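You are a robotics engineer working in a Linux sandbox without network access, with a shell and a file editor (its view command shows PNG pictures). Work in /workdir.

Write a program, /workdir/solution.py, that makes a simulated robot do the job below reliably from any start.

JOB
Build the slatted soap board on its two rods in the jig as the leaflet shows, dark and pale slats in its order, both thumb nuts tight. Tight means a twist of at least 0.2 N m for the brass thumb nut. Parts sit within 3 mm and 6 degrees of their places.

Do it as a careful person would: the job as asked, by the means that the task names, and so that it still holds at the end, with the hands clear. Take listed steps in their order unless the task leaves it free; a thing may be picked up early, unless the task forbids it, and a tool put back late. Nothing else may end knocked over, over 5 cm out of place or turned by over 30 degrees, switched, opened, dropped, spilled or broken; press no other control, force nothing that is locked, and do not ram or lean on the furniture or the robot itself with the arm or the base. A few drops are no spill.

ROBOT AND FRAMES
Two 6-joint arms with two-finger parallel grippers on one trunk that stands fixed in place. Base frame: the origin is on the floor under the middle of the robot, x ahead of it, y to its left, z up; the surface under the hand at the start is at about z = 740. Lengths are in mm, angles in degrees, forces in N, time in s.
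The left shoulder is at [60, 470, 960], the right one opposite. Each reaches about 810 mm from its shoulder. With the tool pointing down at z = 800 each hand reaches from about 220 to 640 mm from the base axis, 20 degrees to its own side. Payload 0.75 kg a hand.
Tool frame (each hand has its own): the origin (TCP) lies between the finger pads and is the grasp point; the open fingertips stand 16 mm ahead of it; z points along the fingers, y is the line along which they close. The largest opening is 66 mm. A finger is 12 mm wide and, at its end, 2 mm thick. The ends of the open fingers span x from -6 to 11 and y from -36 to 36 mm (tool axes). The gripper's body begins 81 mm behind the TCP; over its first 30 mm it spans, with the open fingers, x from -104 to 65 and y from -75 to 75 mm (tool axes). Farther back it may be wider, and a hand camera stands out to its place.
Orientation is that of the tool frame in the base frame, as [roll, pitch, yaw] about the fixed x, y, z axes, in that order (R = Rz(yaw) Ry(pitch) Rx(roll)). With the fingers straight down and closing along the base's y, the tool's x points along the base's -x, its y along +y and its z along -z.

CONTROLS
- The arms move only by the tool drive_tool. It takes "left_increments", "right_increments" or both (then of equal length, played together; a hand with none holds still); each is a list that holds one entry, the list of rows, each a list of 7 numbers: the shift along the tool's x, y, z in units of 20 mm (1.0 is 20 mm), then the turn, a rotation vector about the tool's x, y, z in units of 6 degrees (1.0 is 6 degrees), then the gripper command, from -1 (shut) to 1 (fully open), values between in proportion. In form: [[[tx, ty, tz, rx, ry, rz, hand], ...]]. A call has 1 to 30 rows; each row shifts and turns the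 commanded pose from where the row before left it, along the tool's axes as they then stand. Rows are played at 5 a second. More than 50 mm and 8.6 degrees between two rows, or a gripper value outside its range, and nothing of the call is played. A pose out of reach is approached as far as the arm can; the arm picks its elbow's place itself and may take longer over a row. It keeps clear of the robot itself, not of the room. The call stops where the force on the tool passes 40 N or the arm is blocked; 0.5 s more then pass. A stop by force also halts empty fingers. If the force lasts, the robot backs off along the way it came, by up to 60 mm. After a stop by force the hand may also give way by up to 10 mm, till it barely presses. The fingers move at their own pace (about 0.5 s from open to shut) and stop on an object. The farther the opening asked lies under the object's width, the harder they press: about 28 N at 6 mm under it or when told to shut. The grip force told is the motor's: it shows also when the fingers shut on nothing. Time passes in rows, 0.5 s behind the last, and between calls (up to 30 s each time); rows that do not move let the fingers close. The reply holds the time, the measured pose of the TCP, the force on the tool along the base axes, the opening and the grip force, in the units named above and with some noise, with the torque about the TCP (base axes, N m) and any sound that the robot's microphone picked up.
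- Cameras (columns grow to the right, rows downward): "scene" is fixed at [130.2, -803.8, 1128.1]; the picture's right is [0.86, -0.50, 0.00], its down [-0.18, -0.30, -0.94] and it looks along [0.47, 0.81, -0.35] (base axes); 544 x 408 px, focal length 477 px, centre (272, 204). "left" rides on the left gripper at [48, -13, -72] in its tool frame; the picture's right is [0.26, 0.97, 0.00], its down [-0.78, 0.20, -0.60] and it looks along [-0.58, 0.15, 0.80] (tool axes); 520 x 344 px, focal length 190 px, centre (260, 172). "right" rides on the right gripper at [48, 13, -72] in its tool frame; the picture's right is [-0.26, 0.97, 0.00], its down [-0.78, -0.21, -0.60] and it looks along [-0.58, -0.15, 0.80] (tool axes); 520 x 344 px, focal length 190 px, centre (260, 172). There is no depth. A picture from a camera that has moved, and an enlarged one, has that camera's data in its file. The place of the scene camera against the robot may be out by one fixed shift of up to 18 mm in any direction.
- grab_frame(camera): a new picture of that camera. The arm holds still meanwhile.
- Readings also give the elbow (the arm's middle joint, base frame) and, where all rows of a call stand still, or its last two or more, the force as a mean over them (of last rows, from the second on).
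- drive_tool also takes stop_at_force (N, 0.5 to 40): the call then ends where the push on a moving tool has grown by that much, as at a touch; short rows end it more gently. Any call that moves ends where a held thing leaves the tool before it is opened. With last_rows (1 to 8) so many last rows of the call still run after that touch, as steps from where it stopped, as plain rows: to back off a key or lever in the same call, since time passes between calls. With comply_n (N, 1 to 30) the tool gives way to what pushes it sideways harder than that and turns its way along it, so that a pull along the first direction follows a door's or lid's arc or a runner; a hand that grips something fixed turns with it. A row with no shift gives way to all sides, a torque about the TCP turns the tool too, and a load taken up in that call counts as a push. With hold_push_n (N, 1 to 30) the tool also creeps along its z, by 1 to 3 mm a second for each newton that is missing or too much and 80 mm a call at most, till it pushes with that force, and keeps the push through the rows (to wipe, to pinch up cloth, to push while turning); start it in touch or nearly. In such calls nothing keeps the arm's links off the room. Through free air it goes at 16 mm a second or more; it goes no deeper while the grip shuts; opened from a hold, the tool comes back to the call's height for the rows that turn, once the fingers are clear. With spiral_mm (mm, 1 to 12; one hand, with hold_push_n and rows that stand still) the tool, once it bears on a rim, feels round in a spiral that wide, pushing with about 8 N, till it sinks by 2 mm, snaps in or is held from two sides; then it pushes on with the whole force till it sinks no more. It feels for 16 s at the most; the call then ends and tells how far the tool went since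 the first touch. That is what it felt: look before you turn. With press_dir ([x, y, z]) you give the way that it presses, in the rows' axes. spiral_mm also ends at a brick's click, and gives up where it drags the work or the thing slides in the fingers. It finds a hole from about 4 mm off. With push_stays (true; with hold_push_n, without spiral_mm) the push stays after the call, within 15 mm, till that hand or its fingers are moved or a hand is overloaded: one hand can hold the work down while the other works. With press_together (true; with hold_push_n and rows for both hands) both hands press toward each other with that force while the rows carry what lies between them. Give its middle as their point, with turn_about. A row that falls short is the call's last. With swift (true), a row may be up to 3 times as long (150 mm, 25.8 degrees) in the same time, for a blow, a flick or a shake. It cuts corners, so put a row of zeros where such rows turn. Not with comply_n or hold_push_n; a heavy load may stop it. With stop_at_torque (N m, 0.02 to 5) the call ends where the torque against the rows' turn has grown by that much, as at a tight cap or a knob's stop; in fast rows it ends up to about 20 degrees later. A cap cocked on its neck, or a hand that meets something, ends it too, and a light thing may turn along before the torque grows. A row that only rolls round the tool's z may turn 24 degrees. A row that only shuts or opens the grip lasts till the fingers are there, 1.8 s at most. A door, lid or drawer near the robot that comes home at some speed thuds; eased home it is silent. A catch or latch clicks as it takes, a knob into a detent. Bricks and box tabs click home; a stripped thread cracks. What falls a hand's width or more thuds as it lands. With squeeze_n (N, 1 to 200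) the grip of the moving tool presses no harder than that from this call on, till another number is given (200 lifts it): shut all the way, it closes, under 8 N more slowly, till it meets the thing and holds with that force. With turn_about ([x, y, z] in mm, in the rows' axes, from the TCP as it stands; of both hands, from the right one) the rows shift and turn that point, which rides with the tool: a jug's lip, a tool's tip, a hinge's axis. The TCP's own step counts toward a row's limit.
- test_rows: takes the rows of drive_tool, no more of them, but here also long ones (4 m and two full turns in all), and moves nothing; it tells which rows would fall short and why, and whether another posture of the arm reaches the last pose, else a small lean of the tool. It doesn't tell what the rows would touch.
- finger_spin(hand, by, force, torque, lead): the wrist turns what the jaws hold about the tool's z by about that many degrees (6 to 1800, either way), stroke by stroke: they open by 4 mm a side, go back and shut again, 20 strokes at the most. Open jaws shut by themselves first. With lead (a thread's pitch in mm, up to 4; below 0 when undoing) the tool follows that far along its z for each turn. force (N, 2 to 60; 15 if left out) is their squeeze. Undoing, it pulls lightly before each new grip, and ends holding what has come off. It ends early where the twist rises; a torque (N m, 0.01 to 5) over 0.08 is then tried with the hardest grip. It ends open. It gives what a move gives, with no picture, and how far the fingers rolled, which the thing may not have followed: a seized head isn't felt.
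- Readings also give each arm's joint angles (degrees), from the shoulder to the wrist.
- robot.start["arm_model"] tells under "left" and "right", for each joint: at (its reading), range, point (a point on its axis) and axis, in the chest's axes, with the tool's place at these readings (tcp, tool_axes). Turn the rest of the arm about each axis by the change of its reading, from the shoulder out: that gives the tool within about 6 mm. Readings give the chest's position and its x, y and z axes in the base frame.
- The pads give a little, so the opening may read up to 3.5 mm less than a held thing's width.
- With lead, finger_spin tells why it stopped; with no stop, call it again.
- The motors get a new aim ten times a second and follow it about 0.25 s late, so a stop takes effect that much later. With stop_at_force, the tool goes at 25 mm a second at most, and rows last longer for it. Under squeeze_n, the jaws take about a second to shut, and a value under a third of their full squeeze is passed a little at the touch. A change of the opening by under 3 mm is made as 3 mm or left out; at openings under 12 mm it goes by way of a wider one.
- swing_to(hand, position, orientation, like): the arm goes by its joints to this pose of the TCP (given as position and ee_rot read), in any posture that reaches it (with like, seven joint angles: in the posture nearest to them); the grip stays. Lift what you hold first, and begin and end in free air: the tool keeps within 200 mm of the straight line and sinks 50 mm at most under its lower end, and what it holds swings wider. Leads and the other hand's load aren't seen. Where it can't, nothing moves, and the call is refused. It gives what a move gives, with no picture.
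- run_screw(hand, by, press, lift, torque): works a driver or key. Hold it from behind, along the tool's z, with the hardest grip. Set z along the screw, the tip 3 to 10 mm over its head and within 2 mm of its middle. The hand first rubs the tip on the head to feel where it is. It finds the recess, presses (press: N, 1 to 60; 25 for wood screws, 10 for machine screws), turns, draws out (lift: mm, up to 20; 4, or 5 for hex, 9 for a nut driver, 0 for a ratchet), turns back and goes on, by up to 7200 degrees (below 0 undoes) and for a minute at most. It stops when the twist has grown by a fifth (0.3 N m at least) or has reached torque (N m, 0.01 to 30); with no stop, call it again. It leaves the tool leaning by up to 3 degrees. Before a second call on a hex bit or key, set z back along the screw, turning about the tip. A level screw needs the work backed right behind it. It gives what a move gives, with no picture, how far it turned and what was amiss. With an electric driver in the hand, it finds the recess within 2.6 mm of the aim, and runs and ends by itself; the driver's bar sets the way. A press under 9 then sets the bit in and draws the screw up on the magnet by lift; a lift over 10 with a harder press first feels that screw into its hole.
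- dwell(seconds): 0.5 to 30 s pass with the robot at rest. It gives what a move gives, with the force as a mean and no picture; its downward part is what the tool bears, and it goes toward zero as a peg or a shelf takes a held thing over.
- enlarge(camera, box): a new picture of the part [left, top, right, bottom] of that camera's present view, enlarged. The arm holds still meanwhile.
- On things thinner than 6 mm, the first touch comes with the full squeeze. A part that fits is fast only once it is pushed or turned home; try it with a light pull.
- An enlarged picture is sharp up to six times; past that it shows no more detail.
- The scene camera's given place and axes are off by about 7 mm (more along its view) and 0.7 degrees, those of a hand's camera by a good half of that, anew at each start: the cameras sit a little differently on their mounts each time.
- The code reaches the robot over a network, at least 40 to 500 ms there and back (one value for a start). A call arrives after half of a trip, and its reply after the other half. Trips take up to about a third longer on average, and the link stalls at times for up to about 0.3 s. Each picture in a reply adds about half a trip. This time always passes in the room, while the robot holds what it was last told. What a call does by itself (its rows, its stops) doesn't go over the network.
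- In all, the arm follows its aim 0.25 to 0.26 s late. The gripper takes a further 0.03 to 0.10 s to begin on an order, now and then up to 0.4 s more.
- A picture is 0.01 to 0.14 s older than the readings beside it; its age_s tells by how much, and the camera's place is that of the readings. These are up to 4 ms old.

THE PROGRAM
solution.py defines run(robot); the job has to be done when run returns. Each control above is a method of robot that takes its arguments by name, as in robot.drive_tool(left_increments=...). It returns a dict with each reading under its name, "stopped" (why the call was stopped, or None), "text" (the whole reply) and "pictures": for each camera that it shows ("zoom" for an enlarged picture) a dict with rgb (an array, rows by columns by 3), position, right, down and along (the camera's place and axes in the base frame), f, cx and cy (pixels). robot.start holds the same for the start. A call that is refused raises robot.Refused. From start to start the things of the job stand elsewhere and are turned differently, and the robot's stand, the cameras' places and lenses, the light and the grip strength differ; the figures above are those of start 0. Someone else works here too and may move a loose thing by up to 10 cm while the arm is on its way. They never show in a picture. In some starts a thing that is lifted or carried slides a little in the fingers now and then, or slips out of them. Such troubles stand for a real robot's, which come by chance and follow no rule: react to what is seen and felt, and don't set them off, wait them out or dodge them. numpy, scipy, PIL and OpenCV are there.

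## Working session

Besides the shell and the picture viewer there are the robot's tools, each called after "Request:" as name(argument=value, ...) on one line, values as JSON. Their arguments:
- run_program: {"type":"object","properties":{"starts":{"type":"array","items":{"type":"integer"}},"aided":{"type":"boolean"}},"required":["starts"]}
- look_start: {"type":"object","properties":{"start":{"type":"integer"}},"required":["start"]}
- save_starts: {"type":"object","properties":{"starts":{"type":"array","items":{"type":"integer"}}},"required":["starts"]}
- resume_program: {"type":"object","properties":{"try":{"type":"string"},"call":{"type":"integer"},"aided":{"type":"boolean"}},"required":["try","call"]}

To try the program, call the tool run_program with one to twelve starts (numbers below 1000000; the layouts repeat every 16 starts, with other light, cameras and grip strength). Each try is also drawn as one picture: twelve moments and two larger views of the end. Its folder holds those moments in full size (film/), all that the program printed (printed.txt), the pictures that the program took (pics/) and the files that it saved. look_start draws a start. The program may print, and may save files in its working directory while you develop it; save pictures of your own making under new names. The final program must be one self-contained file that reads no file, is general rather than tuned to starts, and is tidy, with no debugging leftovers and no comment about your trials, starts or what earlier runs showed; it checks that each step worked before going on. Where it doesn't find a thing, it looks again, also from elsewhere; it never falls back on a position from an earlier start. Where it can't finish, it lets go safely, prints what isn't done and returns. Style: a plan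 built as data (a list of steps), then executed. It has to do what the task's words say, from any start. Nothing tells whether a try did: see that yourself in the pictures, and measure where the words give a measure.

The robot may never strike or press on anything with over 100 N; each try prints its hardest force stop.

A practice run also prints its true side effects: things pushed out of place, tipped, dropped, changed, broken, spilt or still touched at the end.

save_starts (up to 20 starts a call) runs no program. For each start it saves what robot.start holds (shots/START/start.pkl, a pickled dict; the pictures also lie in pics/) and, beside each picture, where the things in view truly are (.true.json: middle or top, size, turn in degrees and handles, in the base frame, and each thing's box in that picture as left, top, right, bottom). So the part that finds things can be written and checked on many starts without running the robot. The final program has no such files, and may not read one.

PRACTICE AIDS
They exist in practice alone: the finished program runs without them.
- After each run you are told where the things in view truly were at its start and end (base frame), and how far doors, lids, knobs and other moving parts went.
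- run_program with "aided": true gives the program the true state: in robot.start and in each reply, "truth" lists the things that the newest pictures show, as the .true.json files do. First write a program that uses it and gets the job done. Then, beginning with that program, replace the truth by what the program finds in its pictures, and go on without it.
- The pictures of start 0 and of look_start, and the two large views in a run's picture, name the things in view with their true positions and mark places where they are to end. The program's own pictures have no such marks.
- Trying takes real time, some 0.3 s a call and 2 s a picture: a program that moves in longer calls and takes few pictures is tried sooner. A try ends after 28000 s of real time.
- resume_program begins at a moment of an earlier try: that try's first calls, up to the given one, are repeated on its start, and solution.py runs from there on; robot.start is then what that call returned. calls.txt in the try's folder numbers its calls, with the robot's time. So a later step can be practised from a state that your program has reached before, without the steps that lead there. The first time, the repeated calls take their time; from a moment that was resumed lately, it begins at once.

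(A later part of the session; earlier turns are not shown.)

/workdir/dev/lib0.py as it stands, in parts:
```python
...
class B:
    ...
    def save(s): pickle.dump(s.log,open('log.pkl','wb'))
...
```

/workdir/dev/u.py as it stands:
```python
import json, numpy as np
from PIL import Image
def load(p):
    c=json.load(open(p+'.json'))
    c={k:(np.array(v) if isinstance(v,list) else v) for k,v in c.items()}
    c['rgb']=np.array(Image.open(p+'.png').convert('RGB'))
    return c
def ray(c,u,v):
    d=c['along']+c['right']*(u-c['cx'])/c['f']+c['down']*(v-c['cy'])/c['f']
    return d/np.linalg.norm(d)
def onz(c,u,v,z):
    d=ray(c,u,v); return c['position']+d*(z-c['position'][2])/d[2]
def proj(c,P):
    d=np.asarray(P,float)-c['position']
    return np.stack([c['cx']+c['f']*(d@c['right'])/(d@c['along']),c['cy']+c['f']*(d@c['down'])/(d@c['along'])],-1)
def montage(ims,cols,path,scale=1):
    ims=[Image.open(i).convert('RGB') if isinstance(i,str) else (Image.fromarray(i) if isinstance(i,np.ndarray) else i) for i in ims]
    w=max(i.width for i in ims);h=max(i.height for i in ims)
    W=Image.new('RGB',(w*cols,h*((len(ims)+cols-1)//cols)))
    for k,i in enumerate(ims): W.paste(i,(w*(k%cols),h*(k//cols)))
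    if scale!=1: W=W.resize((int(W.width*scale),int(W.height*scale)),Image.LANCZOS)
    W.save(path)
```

Request:
run_program(starts=[0,6,8,11])

```text
start 0: the program ran to its end; ended at 17 s after 19 calls; force stops 0; side effects: none; picture: runs/005_start0/film.png
truly, at the start (base frame, mm): slat spacer middle [566.0, -183.0, 753.0], turned -103.0 degrees; slat spacer middle [631.0, -432.0, 753.0], turned -103.0 degrees; pale ash slat middle [498.0, 193.0, 757.0], turned 0.0 degrees; slat spacer middle [414.0, -408.0, 753.0], turned 113.0 degrees; slat spacer middle [647.0, -240.0, 753.0], turned -4.0 degrees; dark teak slat middle [498.0, 85.0, 757.0], turned 0.0 degrees; slat spacer middle [329.0, -202.0, 749.0], turned 120.0 degrees; slat spacer middle [651.0, -345.0, 753.0], turned 11.0 degrees; dark teak slat middle [571.0, 348.0, 749.0], turned 1.0 degrees; slat spacer middle [501.0, -290.0, 753.0], turned -94.0 degrees; slat spacer middle [540.0, -399.0, 753.0], turned -97.0 degrees; pale ash slat middle [498.0, 247.0, 757.0], turned 0.0 degrees; slat spacer middle [577.0, -373.0, 753.0], turned 122.0 degrees; slat spacer middle [628.0, -128.0, 753.0], turned -8.0 degrees; dark teak slat middle [498.0, 139.0, 757.0], turned 0.0 degrees; steel hanging handle middle [421.0, -127.0, 763.0], turned 114.0 degrees
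truly, at the end (base frame, mm): slat spacer middle [566.0, -183.0, 753.0], turned -103.0 degrees; slat spacer middle [631.0, -432.0, 753.0], turned -103.0 degrees; pale ash slat middle [498.0, 193.0, 757.0], turned 0.0 degrees; slat spacer middle [414.0, -408.0, 753.0], turned 113.0 degrees; slat spacer middle [647.0, -240.0, 753.0], turned -4.0 degrees; dark teak slat middle [498.0, 85.0, 757.0], turned 0.0 degrees; slat spacer middle [329.0, -202.0, 749.0], turned 120.0 degrees; slat spacer middle [651.0, -345.0, 753.0], turned 11.0 degrees; dark teak slat middle [571.0, 348.0, 749.0], turned 1.0 degrees; slat spacer middle [501.0, -290.0, 753.0], turned -94.0 degrees; slat spacer middle [540.0, -399.0, 753.0], turned -97.0 degrees; pale ash slat middle [498.0, 247.0, 757.0], turned 0.0 degrees; slat spacer middle [577.0, -373.0, 753.0], turned 122.0 degrees; slat spacer middle [628.0, -128.0, 753.0], turned -8.0 degrees; dark teak slat middle [498.0, 139.0, 757.0], turned 0.0 degrees; steel hanging handle middle [421.0, -127.0, 763.0], turned 114.0 degrees
right dur 2.4 q [ 17.  -8. 122.  28.  36. 134.] dq [-0.02  1.17  0.1  -0.11  0.3  -0.07] None
right dur 1.6 q [ 10.  10. 123.  51.  26. 102.] dq [-0.07  0.24  0.14  0.47  0.27 -0.74] None
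right dur 1.8 q [  8.  12. 114.  44.  57.  72.] dq [ 0.21  0.29  0.72 -0.21 -0.29  0.52] None
right dur 1.4 q [ 20.  11. 100.  46.  61.  90.] dq [ 0.09  1.56  1.06 -0.12 -0.28 -0.74] None
right dur 1.9 q [ 31.  18.  89.  21.  42. 144.] dq [-0.08  0.35  0.84  0.41  0.52 -0.61] None
right dur 1.5 q [ 18.  14. 103.   3.  59. 147.] dq [-0.09  1.5   0.33  0.34 -0.9  -0.2 ] None
left dur 2.6 q [ -28.    5.  106.  -25.   38. -137.] dq [-0.1   1.66 -0.01  0.48  0.26  0.18] None
left dur 1.8 q [-21.  23. 102. -45.  50. -83.] dq [-0.05  0.16  0.9   0.24 -0.34  0.08] None
left dur 1.5 q [ -29.   20.   86.  -43.   59. -101.] dq [-0.1   1.68  0.88  0.08 -0.19  0.08] None
time_s: 16.5
left_position: [447.2, 121.0, 969.3]
left_ee_rot: [177.3, -40.6, -88.3]
left_contact_force: [0.7, -1.2, -6.1]
left_wrist_torque: [-0.11, -0.12, 0.2]
left_opening: 65.9
left_gripper_force: 0.0
left_joint angles: [29.1, 21.5, 0.0, 87.2, 43.1, 58.6, 100.7]
left_elbow: [205.1, 389.1, 1217.0]
right_position: [447.2, -331.4, 888.5]
right_ee_rot: [-179.3, -3.7, 49.9]
right_contact_force: [5.0, 1.4, -3.1]
right_wrist_torque: [0.11, -0.19, -0.03]
right_opening: 65.9
right_gripper_force: 0.0
right_joint angles: [18.4, 15.7, 0.0, 103.1, 3.0, 58.4, 147.0]
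right_elbow: [192.0, -425.9, 1233.0]
chest position: [0.1, 0.0, 960.0]
chest axes: [[1.0, 0.0, 0.0], [0.0, 1.0, 0.0], [0.0, 0.0, 1.0]]

start 6: the program ran to its end; ended at 16 s after 19 calls; force stops 0; side effects: none; picture: runs/005_start6/film.png
truly, at the start (base frame, mm): slat spacer middle [504.0, -247.0, 753.0], turned -162.0 degrees; slat spacer middle [706.0, -269.0, 753.0], turned -6.0 degrees; pale ash slat middle [548.0, 243.0, 757.0], turned 0.0 degrees; slat spacer middle [649.0, -404.0, 753.0], turned 151.0 degrees; dark teak slat middle [548.0, 135.0, 757.0], turned 0.0 degrees; slat spacer middle [716.0, -401.0, 749.0], turned 47.0 degrees; slat spacer middle [651.0, -321.0, 753.0], turned -120.0 degrees; dark teak slat middle [548.0, 351.0, 757.0], turned 0.0 degrees; slat spacer middle [542.0, -317.0, 753.0], turned 115.0 degrees; pale ash slat middle [548.0, 297.0, 757.0], turned 0.0 degrees; slat spacer middle [613.0, -336.0, 753.0], turned -17.0 degrees; slat spacer middle [657.0, -234.0, 753.0], turned -58.0 degrees; dark teak slat middle [548.0, 189.0, 757.0], turned 0.0 degrees; steel hanging handle middle [458.0, -50.0, 763.0], turned -90.0 degrees; brass thumb nut middle [390.0, -217.0, 755.0], turned -131.0 degrees; brass thumb nut middle [396.0, -319.0, 755.0], turned 104.0 degrees
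truly, at the end (base frame, mm): slat spacer middle [504.0, -247.0, 753.0], turned -162.0 degrees; slat spacer middle [706.0, -269.0, 753.0], turned -6.0 degrees; pale ash slat middle [548.0, 243.0, 757.0], turned 0.0 degrees; slat spacer middle [649.0, -404.0, 753.0], turned 151.0 degrees; dark teak slat middle [548.0, 135.0, 757.0], turned 0.0 degrees; slat spacer middle [716.0, -401.0, 749.0], turned 47.0 degrees; slat spacer middle [651.0, -321.0, 753.0], turned -120.0 degrees; dark teak slat middle [548.0, 351.0, 757.0], turned 0.0 degrees; slat spacer middle [630.0, -128.0, 753.0], turned 113.0 degrees; slat spacer middle [542.0, -317.0, 753.0], turned 115.0 degrees; pale ash slat middle [548.0, 297.0, 757.0], turned 0.0 degrees; slat spacer middle [613.0, -336.0, 753.0], turned -17.0 degrees; dark teak slat middle [548.0, 189.0, 757.0], turned 0.0 degrees; steel hanging handle middle [458.0, -50.0, 763.0], turned -90.0 degrees; brass thumb nut middle [390.0, -217.0, 755.0], turned -131.0 degrees; brass thumb nut middle [396.0, -319.0, 755.0], turned 104.0 degrees
right dur 2.3 q [ 17.  -8. 122.  28.  36. 134.] dq [ 0.18  1.27 -0.   -0.71  0.2   0.13] None
right dur 1.5 q [ 10.  10. 123.  51.  26. 102.] dq [ 0.13  0.24  0.04 -0.63  0.47  0.26] None
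right dur 1.6 q [  8.  12. 114.  44.  57.  72.] dq [ 0.21  0.29  0.62 -0.21 -0.29  0.42] None
right dur 1.4 q [ 20.  11. 100.  46.  61.  90.] dq [ 0.19  1.56  0.86 -0.52 -0.38 -0.24] None
right dur 1.7 q [ 31.  18.  89.  21.  42. 144.] dq [-0.08  0.35  0.84  0.21  0.52 -0.31] None
right dur 1.4 q [ 18.  14. 103.   3.  59. 147.] dq [-0.19  1.7  -0.07  0.54 -0.4  -0.3 ] None
left dur 2.5 q [ -28.    5.  106.  -25.   38. -137.] dq [-0.1   1.66 -0.31  0.58  0.66  0.08] None
left dur 1.7 q [-21.  23. 102. -45.  50. -83.] dq [-0.25  0.26  0.8   0.64 -0.44 -0.62] None
left dur 1.3 q [ -29.   20.   86.  -43.   59. -101.] dq [-0.    1.78  0.98 -0.12 -0.09  0.58] None
time_s: 15.4
left_position: [447.3, 121.5, 968.7]
left_ee_rot: [177.4, -40.7, -88.6]
left_contact_force: [0.8, -0.1, -6.6]
left_wrist_torque: [-0.1, -0.19, 0.17]
left_opening: 66.1
left_gripper_force: 0.1
left_joint angles: [29.0, 21.6, 0.0, 87.3, 43.3, 58.7, 100.2]
left_elbow: [205.0, 390.0, 1216.9]
right_position: [448.4, -331.1, 888.4]
right_ee_rot: [-179.1, -3.8, 49.8]
right_contact_force: [9.2, 2.5, -3.1]
right_wrist_torque: [0.15, -0.28, -0.01]
right_opening: 66.1
right_gripper_force: 0.0
right_joint angles: [18.3, 15.9, 0.0, 102.8, 3.3, 58.4, 146.8]
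right_elbow: [192.0, -426.1, 1231.9]
chest position: [-0.0, -0.0, 960.0]
chest axes: [[1.0, 0.0, 0.0], [0.0, 1.0, 0.0], [0.0, 0.0, 1.0]]

start 8: the program ran to its end; ended at 16 s after 19 calls; force stops 0; side effects: none; picture: runs/005_start8/film.png
truly, at the start (base frame, mm): slat spacer middle [524.0, -205.0, 753.0], turned -51.0 degrees; slat spacer middle [382.0, -297.0, 750.0], turned -176.0 degrees; pale ash slat middle [548.0, 193.0, 757.0], turned 0.0 degrees; slat spacer middle [425.0, -332.0, 753.0], turned -40.0 degrees; slat spacer middle [666.0, -222.0, 753.0], turned 9.0 degrees; dark teak slat middle [548.0, 85.0, 757.0], turned 0.0 degrees; slat spacer middle [701.0, -359.0, 753.0], turned -148.0 degrees; slat spacer middle [423.0, -281.0, 753.0], turned -39.0 degrees; dark teak slat middle [548.0, 301.0, 757.0], turned 0.0 degrees; slat spacer middle [649.0, -77.0, 753.0], turned 89.0 degrees; slat spacer middle [490.0, -419.0, 753.0], turned 29.0 degrees; pale ash slat middle [548.0, 247.0, 757.0], turned 0.0 degrees; slat spacer middle [405.0, -386.0, 753.0], turned 80.0 degrees; slat spacer middle [520.0, -117.0, 753.0], turned -94.0 degrees; dark teak slat middle [548.0, 139.0, 757.0], turned 0.0 degrees; steel hanging handle middle [458.0, -100.0, 763.0], turned -90.0 degrees
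truly, at the end (base frame, mm): slat spacer middle [382.0, -297.0, 750.0], turned -176.0 degrees; pale ash slat middle [548.0, 193.0, 757.0], turned 0.0 degrees; slat spacer middle [425.0, -332.0, 753.0], turned -40.0 degrees; slat spacer middle [666.0, -222.0, 753.0], turned 9.0 degrees; dark teak slat middle [548.0, 85.0, 757.0], turned 0.0 degrees; slat spacer middle [701.0, -359.0, 753.0], turned -148.0 degrees; slat spacer middle [423.0, -281.0, 753.0], turned -39.0 degrees; dark teak slat middle [548.0, 301.0, 757.0], turned 0.0 degrees; slat spacer middle [649.0, -77.0, 753.0], turned 89.0 degrees; slat spacer middle [490.0, -419.0, 753.0], turned 29.0 degrees; pale ash slat middle [548.0, 247.0, 757.0], turned 0.0 degrees; slat spacer middle [405.0, -386.0, 753.0], turned 80.0 degrees; slat spacer middle [520.0, -117.0, 753.0], turned -94.0 degrees; dark teak slat middle [548.0, 139.0, 757.0], turned 0.0 degrees; steel hanging handle middle [458.0, -100.0, 763.0], turned -90.0 degrees; brass thumb nut middle [405.0, -185.0, 755.0], turned 5.0 degrees
right dur 2.3 q [ 17.  -8. 122.  28.  36. 134.] dq [-0.12  1.17  0.1  -0.21  0.1  -0.07] None
right dur 1.5 q [ 10.  10. 123.  51.  26. 102.] dq [ 0.13  0.14 -0.06 -0.83  0.47  0.56] None
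right dur 1.6 q [  8.  12. 114.  44.  57.  72.] dq [ 0.31  0.09  0.82  0.09 -0.39 -0.08] None
right dur 1.3 q [ 20.  11. 100.  46.  61.  90.] dq [-0.11  1.56  0.86 -0.02 -0.08 -0.44] None
right dur 1.7 q [ 31.  18.  89.  21.  42. 144.] dq [-0.18  0.25  1.04  0.41  0.02 -0.51] None
right dur 1.4 q [ 18.  14. 103.   3.  59. 147.] dq [-0.19  1.7   0.03  0.44 -0.3  -0.4 ] None
left dur 2.5 q [ -28.    5.  106.  -25.   38. -137.] dq [ 0.    1.56  0.09 -0.22  0.16  0.88] None
left dur 1.7 q [-21.  23. 102. -45.  50. -83.] dq [-0.25  0.36  0.6   0.84 -0.04 -0.52] None
left dur 1.4 q [ -29.   20.   86.  -43.   59. -101.] dq [-0.1   1.78  0.98  0.08 -0.09  0.28] None
time_s: 15.4
left_position: [446.8, 121.5, 967.8]
left_ee_rot: [177.2, -40.5, -88.4]
left_contact_force: [-0.1, -1.4, -6.3]
left_wrist_torque: [-0.13, -0.17, 0.23]
left_opening: 65.9
left_gripper_force: 0.1
left_joint angles: [29.1, 21.6, 0.0, 87.3, 43.1, 58.7, 100.5]
left_elbow: [204.8, 389.1, 1216.9]
right_position: [447.9, -330.8, 888.3]
right_ee_rot: [-179.0, -3.8, 49.9]
right_contact_force: [8.5, 2.8, -2.8]
right_wrist_torque: [0.14, -0.13, -0.08]
right_opening: 65.9
right_gripper_force: 0.1
right_joint angles: [18.3, 15.9, 0.0, 102.9, 3.4, 58.4, 146.6]
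right_elbow: [192.0, -425.9, 1232.0]
chest position: [-0.0, 0.0, 960.0]
chest axes: [[1.0, 0.0, 0.0], [0.0, 1.0, 0.0], [0.0, 0.0, 1.0]]

start 11: the program ran to its end; ended at 23 s after 19 calls; force stops 0; side effects: none; picture: runs/005_start11/film.png
truly, at the start (base frame, mm): slat spacer middle [433.0, 21.0, 753.0], turned -102.0 degrees; slat spacer middle [589.0, -323.0, 753.0], turned -56.0 degrees; pale ash slat middle [448.0, 293.0, 757.0], turned 0.0 degrees; slat spacer middle [520.0, -357.0, 753.0], turned -91.0 degrees; slat spacer middle [520.0, -71.0, 753.0], turned -41.0 degrees; dark teak slat middle [448.0, 185.0, 757.0], turned 0.0 degrees; slat spacer middle [355.0, -294.0, 753.0], turned 84.0 degrees; slat spacer middle [291.0, -220.0, 753.0], turned -86.0 degrees; dark teak slat middle [417.0, 428.0, 756.0], turned 10.0 degrees; slat spacer middle [431.0, -113.0, 753.0], turned -27.0 degrees; slat spacer middle [276.0, -27.0, 749.0], turned -87.0 degrees; pale ash slat middle [448.0, 347.0, 757.0], turned 0.0 degrees; slat spacer middle [303.0, -265.0, 753.0], turned 8.0 degrees; slat spacer middle [465.0, -168.0, 753.0], turned -176.0 degrees; dark teak slat middle [448.0, 239.0, 757.0], turned 0.0 degrees; steel hanging handle middle [347.0, 12.0, 763.0], turned 103.0 degrees
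truly, at the end (base frame, mm): slat spacer middle [433.0, 21.0, 753.0], turned -102.0 degrees; slat spacer middle [589.0, -323.0, 753.0], turned -56.0 degrees; pale ash slat middle [448.0, 293.0, 757.0], turned 0.0 degrees; slat spacer middle [520.0, -357.0, 753.0], turned -91.0 degrees; slat spacer middle [520.0, -71.0, 753.0], turned -41.0 degrees; dark teak slat middle [448.0, 185.0, 757.0], turned 0.0 degrees; slat spacer middle [355.0, -294.0, 753.0], turned 84.0 degrees; slat spacer middle [291.0, -220.0, 753.0], turned -86.0 degrees; dark teak slat middle [417.0, 428.0, 756.0], turned 10.0 degrees; slat spacer middle [431.0, -113.0, 753.0], turned -27.0 degrees; slat spacer middle [276.0, -27.0, 749.0], turned -87.0 degrees; pale ash slat middle [448.0, 347.0, 757.0], turned 0.0 degrees; slat spacer middle [303.0, -265.0, 753.0], turned 8.0 degrees; slat spacer middle [465.0, -168.0, 753.0], turned -176.0 degrees; dark teak slat middle [448.0, 239.0, 757.0], turned 0.0 degrees; steel hanging handle middle [347.0, 12.0, 763.0], turned 103.0 degrees
right dur 2.2 q [ 17.  -8. 122.  28.  36. 134.] dq [ 0.18  1.07  0.2  -0.11  0.1  -0.17] None
right dur 2.3 q [ 10.  10. 123.  51.  26. 102.] dq [ 0.13  0.14  0.14  0.07  0.17 -0.34] None
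right dur 2.5 q [  8.  12. 114.  44.  57.  72.] dq [ 0.31  0.29  0.62 -0.21 -0.19  0.32] None
right dur 2.1 q [ 20.  11. 100.  46.  61.  90.] dq [ 0.09  1.56  0.96 -0.22 -0.38 -0.54] None
right dur 2.6 q [ 31.  18.  89.  21.  42. 144.] dq [-0.08  0.35  0.74 -0.09  0.22  0.19] None
right dur 2.1 q [ 18.  14. 103.   3.  59. 147.] dq [-0.09  1.6   0.03  0.24 -0.4   0.  ] None
left dur 3.7 q [ -28.    5.  106.  -25.   38. -137.] dq [-0.1   1.66 -0.21 -0.02  0.46  0.48] None
left dur 2.6 q [-21.  23. 102. -45.  50. -83.] dq [-0.15  0.36  0.7   0.44 -0.14 -0.12] None
left dur 2.1 q [ -29.   20.   86.  -43.   59. -101.] dq [-0.    1.78  1.08 -0.32 -0.29  0.68] None
time_s: 22.2
left_position: [447.3, 121.8, 968.4]
left_ee_rot: [177.4, -40.8, -88.4]
left_contact_force: [0.4, -1.0, -6.7]
left_wrist_torque: [-0.14, -0.13, 0.19]
left_opening: 65.9
left_gripper_force: 0.1
left_joint angles: [29.0, 21.6, 0.0, 87.4, 43.5, 58.5, 100.1]
left_elbow: [205.1, 389.9, 1217.0]
right_position: [447.8, -330.7, 888.8]
right_ee_rot: [-179.2, -3.8, 49.8]
right_contact_force: [6.9, 2.5, -3.4]
right_wrist_torque: [0.09, -0.18, -0.01]
right_opening: 65.9
right_gripper_force: 0.0
right_joint angles: [18.4, 15.7, 0.0, 103.0, 3.1, 58.4, 147.0]
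right_elbow: [191.9, -426.1, 1232.7]
chest position: [0.1, -0.1, 959.8]
chest axes: [[1.0, 0.0, 0.0], [0.0, 1.0, 0.0], [0.0, 0.0, 1.0]]
```

```bash
cd /workdir; ls -d runs/*; ls -l --time-style=full-iso runs/00[5-9]*/printed.txt runs/00[5-9]*/pics/000_left.png; head -12 runs/005*/printed.txt
```

```text
runs/002_start0
runs/003_start3
runs/004_start4
runs/005_start0
runs/005_start11
runs/005_start6
runs/005_start8
-rw-r--r-- 1 agent agent 269216 1970-01-01 00:00:00.000000000 +0000 runs/005_start0/pics/000_left.png
-rw-r--r-- 1 agent agent   1553 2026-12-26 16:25:42.738356592 +0000 runs/005_start0/printed.txt
-rw-r--r-- 1 agent agent 302062 1970-01-01 00:00:00.000000000 +0000 runs/005_start11/pics/000_left.png
-rw-r--r-- 1 agent agent   1555 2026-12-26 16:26:00.218357330 +0000 runs/005_start11/printed.txt
-rw-r--r-- 1 agent agent 266136 1970-01-01 00:00:00.000000000 +0000 runs/005_start6/pics/000_left.png
-rw-r--r-- 1 agent agent   1555 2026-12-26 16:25:37.622356376 +0000 runs/005_start6/printed.txt
-rw-r--r-- 1 agent agent 243011 1970-01-01 00:00:00.000000000 +0000 runs/005_start8/pics/000_left.png
-rw-r--r-- 1 agent agent   1556 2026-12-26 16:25:37.398356367 +0000 runs/005_start8/printed.txt
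==> runs/005_start0/printed.txt <==
right dur 2.4 q [ 17.  -8. 122.  28.  36. 134.] dq [-0.02  1.17  0.1  -0.11  0.3  -0.07] None
right dur 1.6 q [ 10.  10. 123.  51.  26. 102.] dq [-0.07  0.24  0.14  0.47  0.27 -0.74] None
right dur 1.8 q [  8.  12. 114.  44.  57.  72.] dq [ 0.21  0.29  0.72 -0.21 -0.29  0.52] None
right dur 1.4 q [ 20.  11. 100.  46.  61.  90.] dq [ 0.09  1.56  1.06 -0.12 -0.28 -0.74] None
right dur 1.9 q [ 31.  18.  89.  21.  42. 144.] dq [-0.08  0.35  0.84  0.41  0.52 -0.61] None
right dur 1.5 q [ 18.  14. 103.   3.  59. 147.] dq [-0.09  1.5   0.33  0.34 -0.9  -0.2 ] None
left dur 2.6 q [ -28.    5.  106.  -25.   38. -137.] dq [-0.1   1.66 -0.01  0.48  0.26  0.18] None
left dur 1.8 q [-21.  23. 102. -45.  50. -83.] dq [-0.05  0.16  0.9   0.24 -0.34  0.08] None
left dur 1.5 q [ -29.   20.   86.  -43.   59. -101.] dq [-0.1   1.68  0.88  0.08 -0.19  0.08] None
time_s: 16.5
left_position: [447.2, 121.0, 969.3]
left_ee_rot: [177.3, -40.6, -88.3]

==> runs/005_start11/printed.txt <==
right dur 2.2 q [ 17.  -8. 122.  28.  36. 134.] dq [ 0.18  1.07  0.2  -0.11  0.1  -0.17] None
right dur 2.3 q [ 10.  10. 123.  51.  26. 102.] dq [ 0.13  0.14  0.14  0.07  0.17 -0.34] None
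right dur 2.5 q [  8.  12. 114.  44.  57.  72.] dq [ 0.31  0.29  0.62 -0.21 -0.19  0.32] None
right dur 2.1 q [ 20.  11. 100.  46.  61.  90.] dq [ 0.09  1.56  0.96 -0.22 -0.38 -0.54] None
right dur 2.6 q [ 31.  18.  89.  21.  42. 144.] dq [-0.08  0.35  0.74 -0.09  0.22  0.19] None
right dur 2.1 q [ 18.  14. 103.   3.  59. 147.] dq [-0.09  1.6   0.03  0.24 -0.4   0.  ] None
left dur 3.7 q [ -28.    5.  106.  -25.   38. -137.] dq [-0.1   1.66 -0.21 -0.02  0.46  0.48] None
left dur 2.6 q [-21.  23. 102. -45.  50. -83.] dq [-0.15  0.36  0.7   0.44 -0.14 -0.12] None
left dur 2.1 q [ -29.   20.   86.  -43.   59. -101.] dq [-0.    1.78  1.08 -0.32 -0.29  0.68] None
time_s: 22.2
left_position: [447.3, 121.8, 968.4]
left_ee_rot: [177.4, -40.8, -88.4]

==> runs/005_start6/printed.txt <==
right dur 2.3 q [ 17.  -8. 122.  28.  36. 134.] dq [ 0.18  1.27 -0.   -0.71  0.2   0.13] None
right dur 1.5 q [ 10.  10. 123.  51.  26. 102.] dq [ 0.13  0.24  0.04 -0.63  0.47  0.26] None
right dur 1.6 q [  8.  12. 114.  44.  57.  72.] dq [ 0.21  0.29  0.62 -0.21 -0.29  0.42] None
right dur 1.4 q [ 20.  11. 100.  46.  61.  90.] dq [ 0.19  1.56  0.86 -0.52 -0.38 -0.24] None
right dur 1.7 q [ 31.  18.  89.  21.  42. 144.] dq [-0.08  0.35  0.84  0.21  0.52 -0.31] None
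right dur 1.4 q [ 18.  14. 103.   3.  59. 147.] dq [-0.19  1.7  -0.07  0.54 -0.4  -0.3 ] None
left dur 2.5 q [ -28.    5.  106.  -25.   38. -137.] dq [-0.1   1.66 -0.31  0.58  0.66  0.08] None
left dur 1.7 q [-21.  23. 102. -45.  50. -83.] dq [-0.25  0.26  0.8   0.64 -0.44 -0.62] None
left dur 1.3 q [ -29.   20.   86.  -43.   59. -101.] dq [-0.    1.78  0.98 -0.12 -0.09  0.58] None
time_s: 15.4
left_position: [447.3, 121.5, 968.7]
left_ee_rot: [177.4, -40.7, -88.6]

==> runs/005_start8/printed.txt <==
right dur 2.3 q [ 17.  -8. 122.  28.  36. 134.] dq [-0.12  1.17  0.1  -0.21  0.1  -0.07] None
right dur 1.5 q [ 10.  10. 123.  51.  26. 102.] dq [ 0.13  0.14 -0.06 -0.83  0.47  0.56] None
right dur 1.6 q [  8.  12. 114.  44.  57.  72.] dq [ 0.31  0.09  0.82  0.09 -0.39 -0.08] None
right dur 1.3 q [ 20.  11. 100.  46.  61.  90.] dq [-0.11  1.56  0.86 -0.02 -0.08 -0.44] None
right dur 1.7 q [ 31.  18.  89.  21.  42. 144.] dq [-0.18  0.25  1.04  0.41  0.02 -0.51] None
right dur 1.4 q [ 18.  14. 103.   3.  59. 147.] dq [-0.19  1.7   0.03  0.44 -0.3  -0.4 ] None
left dur 2.5 q [ -28.    5.  106.  -25.   38. -137.] dq [ 0.    1.56  0.09 -0.22  0.16  0.88] None
left dur 1.7 q [-21.  23. 102. -45.  50. -83.] dq [-0.25  0.36  0.6   0.84 -0.04 -0.52] None
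left dur 1.4 q [ -29.   20.   86.  -43.   59. -101.] dq [-0.1   1.78  0.98  0.08 -0.09  0.28] None
time_s: 15.4
left_position: [446.8, 121.5, 967.8]
left_ee_rot: [177.2, -40.5, -88.4]
```

```bash
cd /workdir/dev; ls ../runs/005_start0; python3 -c "
from u import *
import glob
fs=sorted(glob.glob('../runs/005_start0/pics/*.png'))[3:]
print(fs)
montage([f for f in fs if 'scene' not in f],3,'/tmp/a.png')"
```

```text
calls.txt
film
film.png
log.pkl
pics
printed.txt
solution.py
['../runs/005_start0/pics/002_right.png', '../runs/005_start0/pics/004_right.png', '../runs/005_start0/pics/007_right.png', '../runs/005_start0/pics/009_right.png', '../runs/005_start0/pics/011_right.png', '../runs/005_start0/pics/013_right.png', '../runs/005_start0/pics/014_scene.png', '../runs/005_start0/pics/016_left.png', '../runs/005_start0/pics/018_left.png', '../runs/005_start0/pics/021_left.png']
```

View /tmp/a.png

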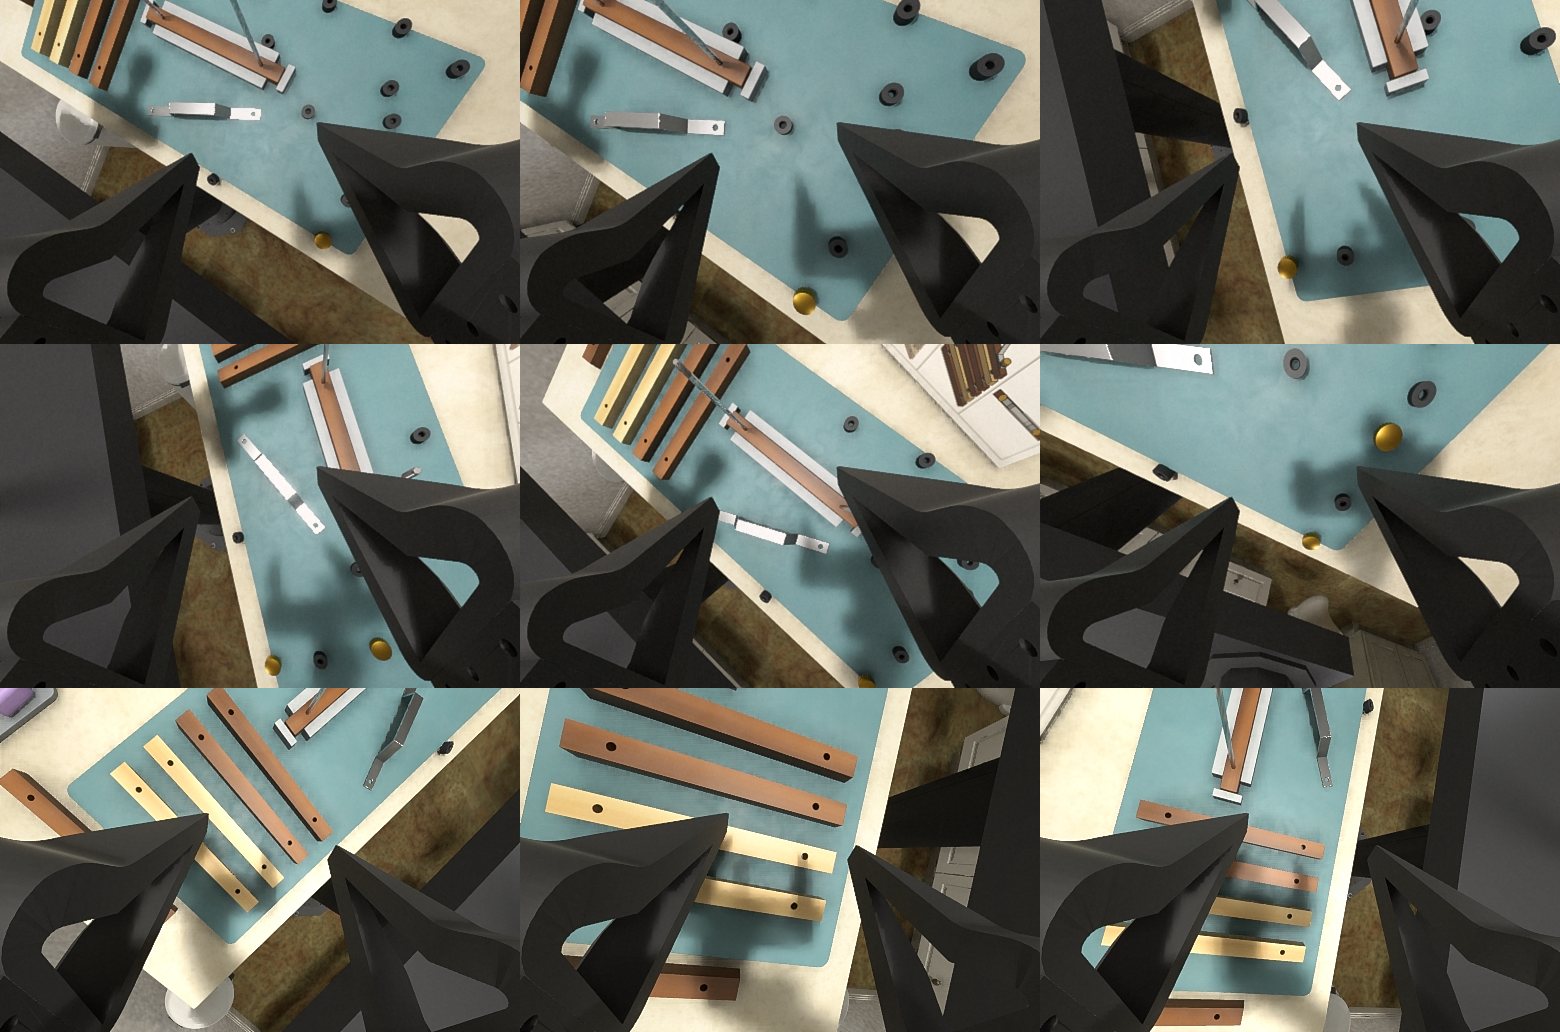

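```bash
cd /workdir/dev; cat > ov.py <<'EOF'
from u import *
import cv2,glob,sys
from scipy.spatial.transform import Rotation as Rot
def truth(s):
    T={}
    for c in ('scene','left','right'):
        for t in json.load(open(f'/workdir/shots/{s%16}/pics/000_{c}.true.json'))['things']: T[(t['name'],tuple(t['centre']))]=t
    return list(T.values())
def curves(s):
    out=[];a=np.linspace(0,2*np.pi,25); C=np.c_[np.cos(a),np.sin(a),0*a]
    for t in truth(s):
        if t['tilt']: continue
        c=np.array(t['centre']);R=Rot.from_euler('z',t['yaw'],degrees=True).as_matrix()
        if 'spacer' in t['name']: out.append(c+C*9+[0,0,5])
        elif 'slat' in t['name']:
            out.append(c+np.array([[-130,-12,9],[130,-12,9],[130,12,9],[-130,12,9],[-130,-12,9]])@R.T)
            for e in (-96,96): out.append(c+(C*4+[e,0,9])@R.T)
    return out
def draw(c,cur,k=1,col=(255,0,255)):
    im=cv2.resize(c['rgb'],None,fx=k,fy=k,interpolation=cv2.INTER_CUBIC)
    for P in cur:
        if ((P-c['position'])@c['along']).min()<5: continue
        cv2.polylines(im,[np.round(((proj(c,P))*k-0.5)*16).astype(np.int32)],False,col,1,cv2.LINE_AA,4)
    return im
if __name__=='__main__':
    ims=[]
    for s in (0,6,8):
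        fs=[f[:-4] for f in sorted(glob.glob(f'../runs/005_start{s}/pics/*.png'))[3:] if 'scene' not in f]
        ims+=[draw(load(fs[i]),curves(s)) for i in (0,2,7)]
    montage(ims,3,'/tmp/a.png')
EOF
python3 ov.py
```

```text
(no output)
```

View /tmp/a.png

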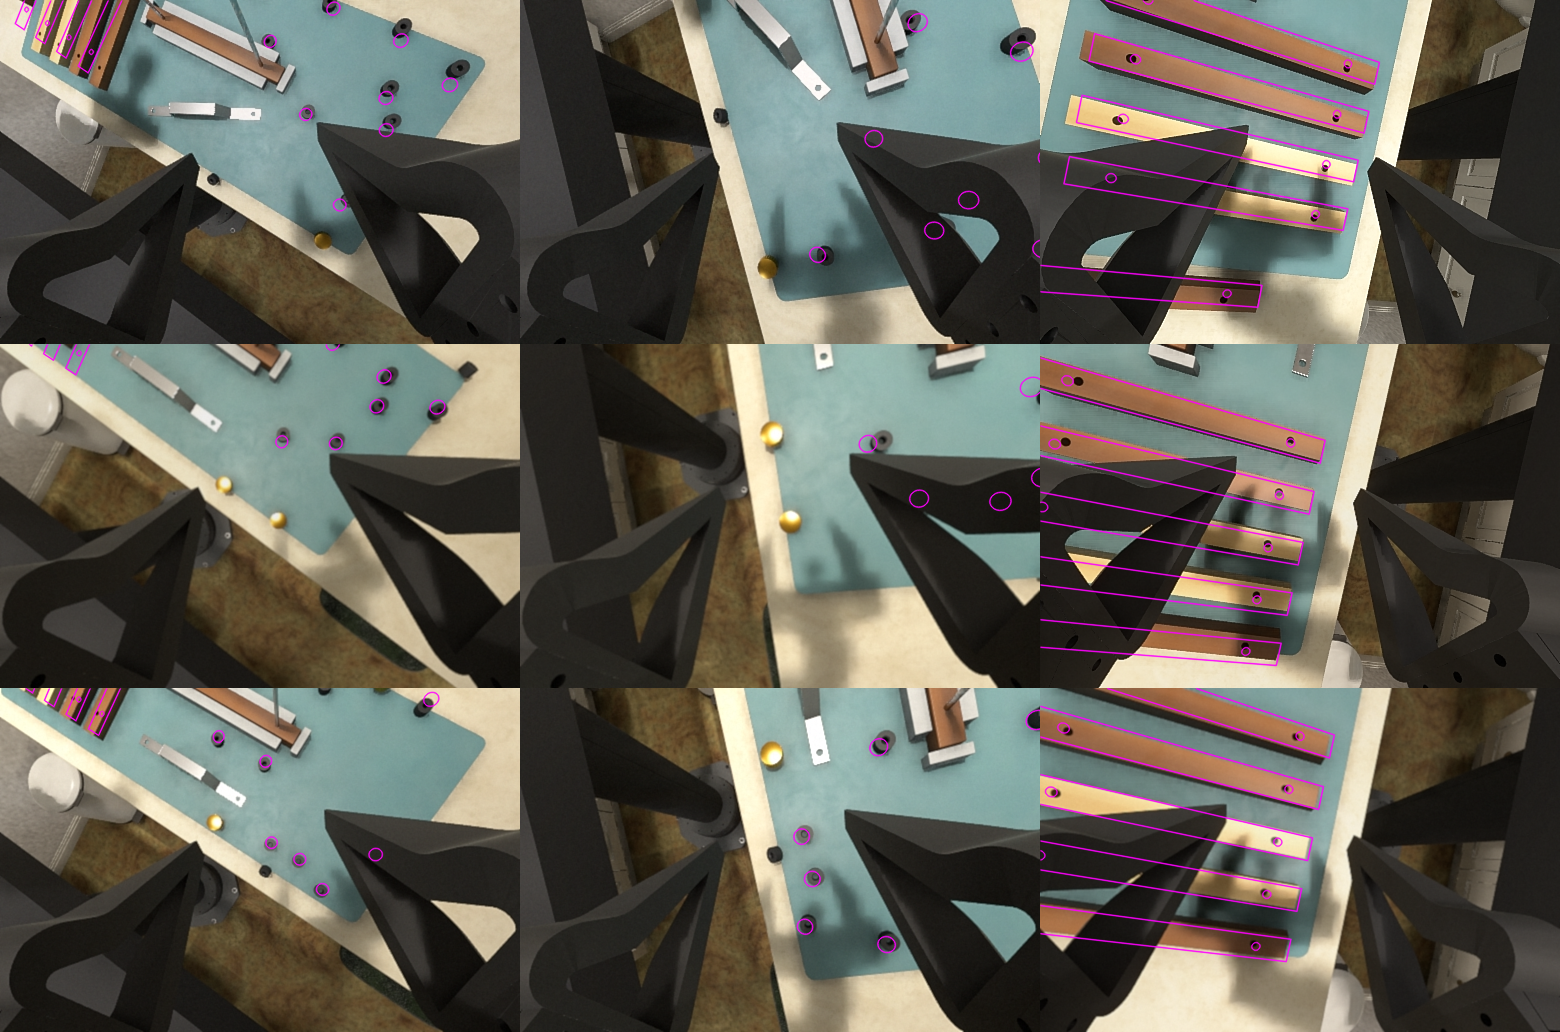

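```bash
cd /workdir/dev; cat > top.py <<'EOF'
from ov import *
def ortho(c,z,x0,x1,y0,y1,s):
    xs=np.arange(x1,x0,-1/s); ys=np.arange(y1,y0,-1/s)
    X,Y=np.meshgrid(xs,ys,indexing='ij'); P=np.stack([X,Y,0*X+z],-1); uv=(proj(c,P)-0.5).astype(np.float32)
    im=cv2.remap(c['rgb'],uv[...,0],uv[...,1],cv2.INTER_CUBIC)
    return im
def grid(im,x1,y1,s,step):
    for x in range(int(x1//step*step),-2000,-step):
        r=int((x1-x)*s)
        if r>=im.shape[0]: break
        im[r,::4]=(255,255,0); cv2.putText(im,str(x),(0,r),0,0.4,(255,0,255))
    for y in range(int(y1//step*step),-2000,-step):
        r=int((y1-y)*s)
        if r>=im.shape[1]: break
        im[::4,r]=(255,255,0); cv2.putText(im,str(y),(r,10),0,0.4,(255,0,255))
    return im
if __name__=='__main__':
    a=grid(ortho(load('../shots/0/pics/000_scene'),748,250,750,-520,420,1.4),750,420,1.4,50)
    b=grid(ortho(load('../runs/002_start0/pics/007_zoom'),762,480,580,-270,60,4),580,60,4,10)
    W=np.zeros((a.shape[0]+b.shape[0],max(a.shape[1],b.shape[1]),3),np.uint8);W[:len(a),:a.shape[1]]=a;W[len(a):,:b.shape[1]]=b
    Image.fromarray(W).save('/tmp/a.png')
EOF
python3 top.py
```

```text
(no output)
```

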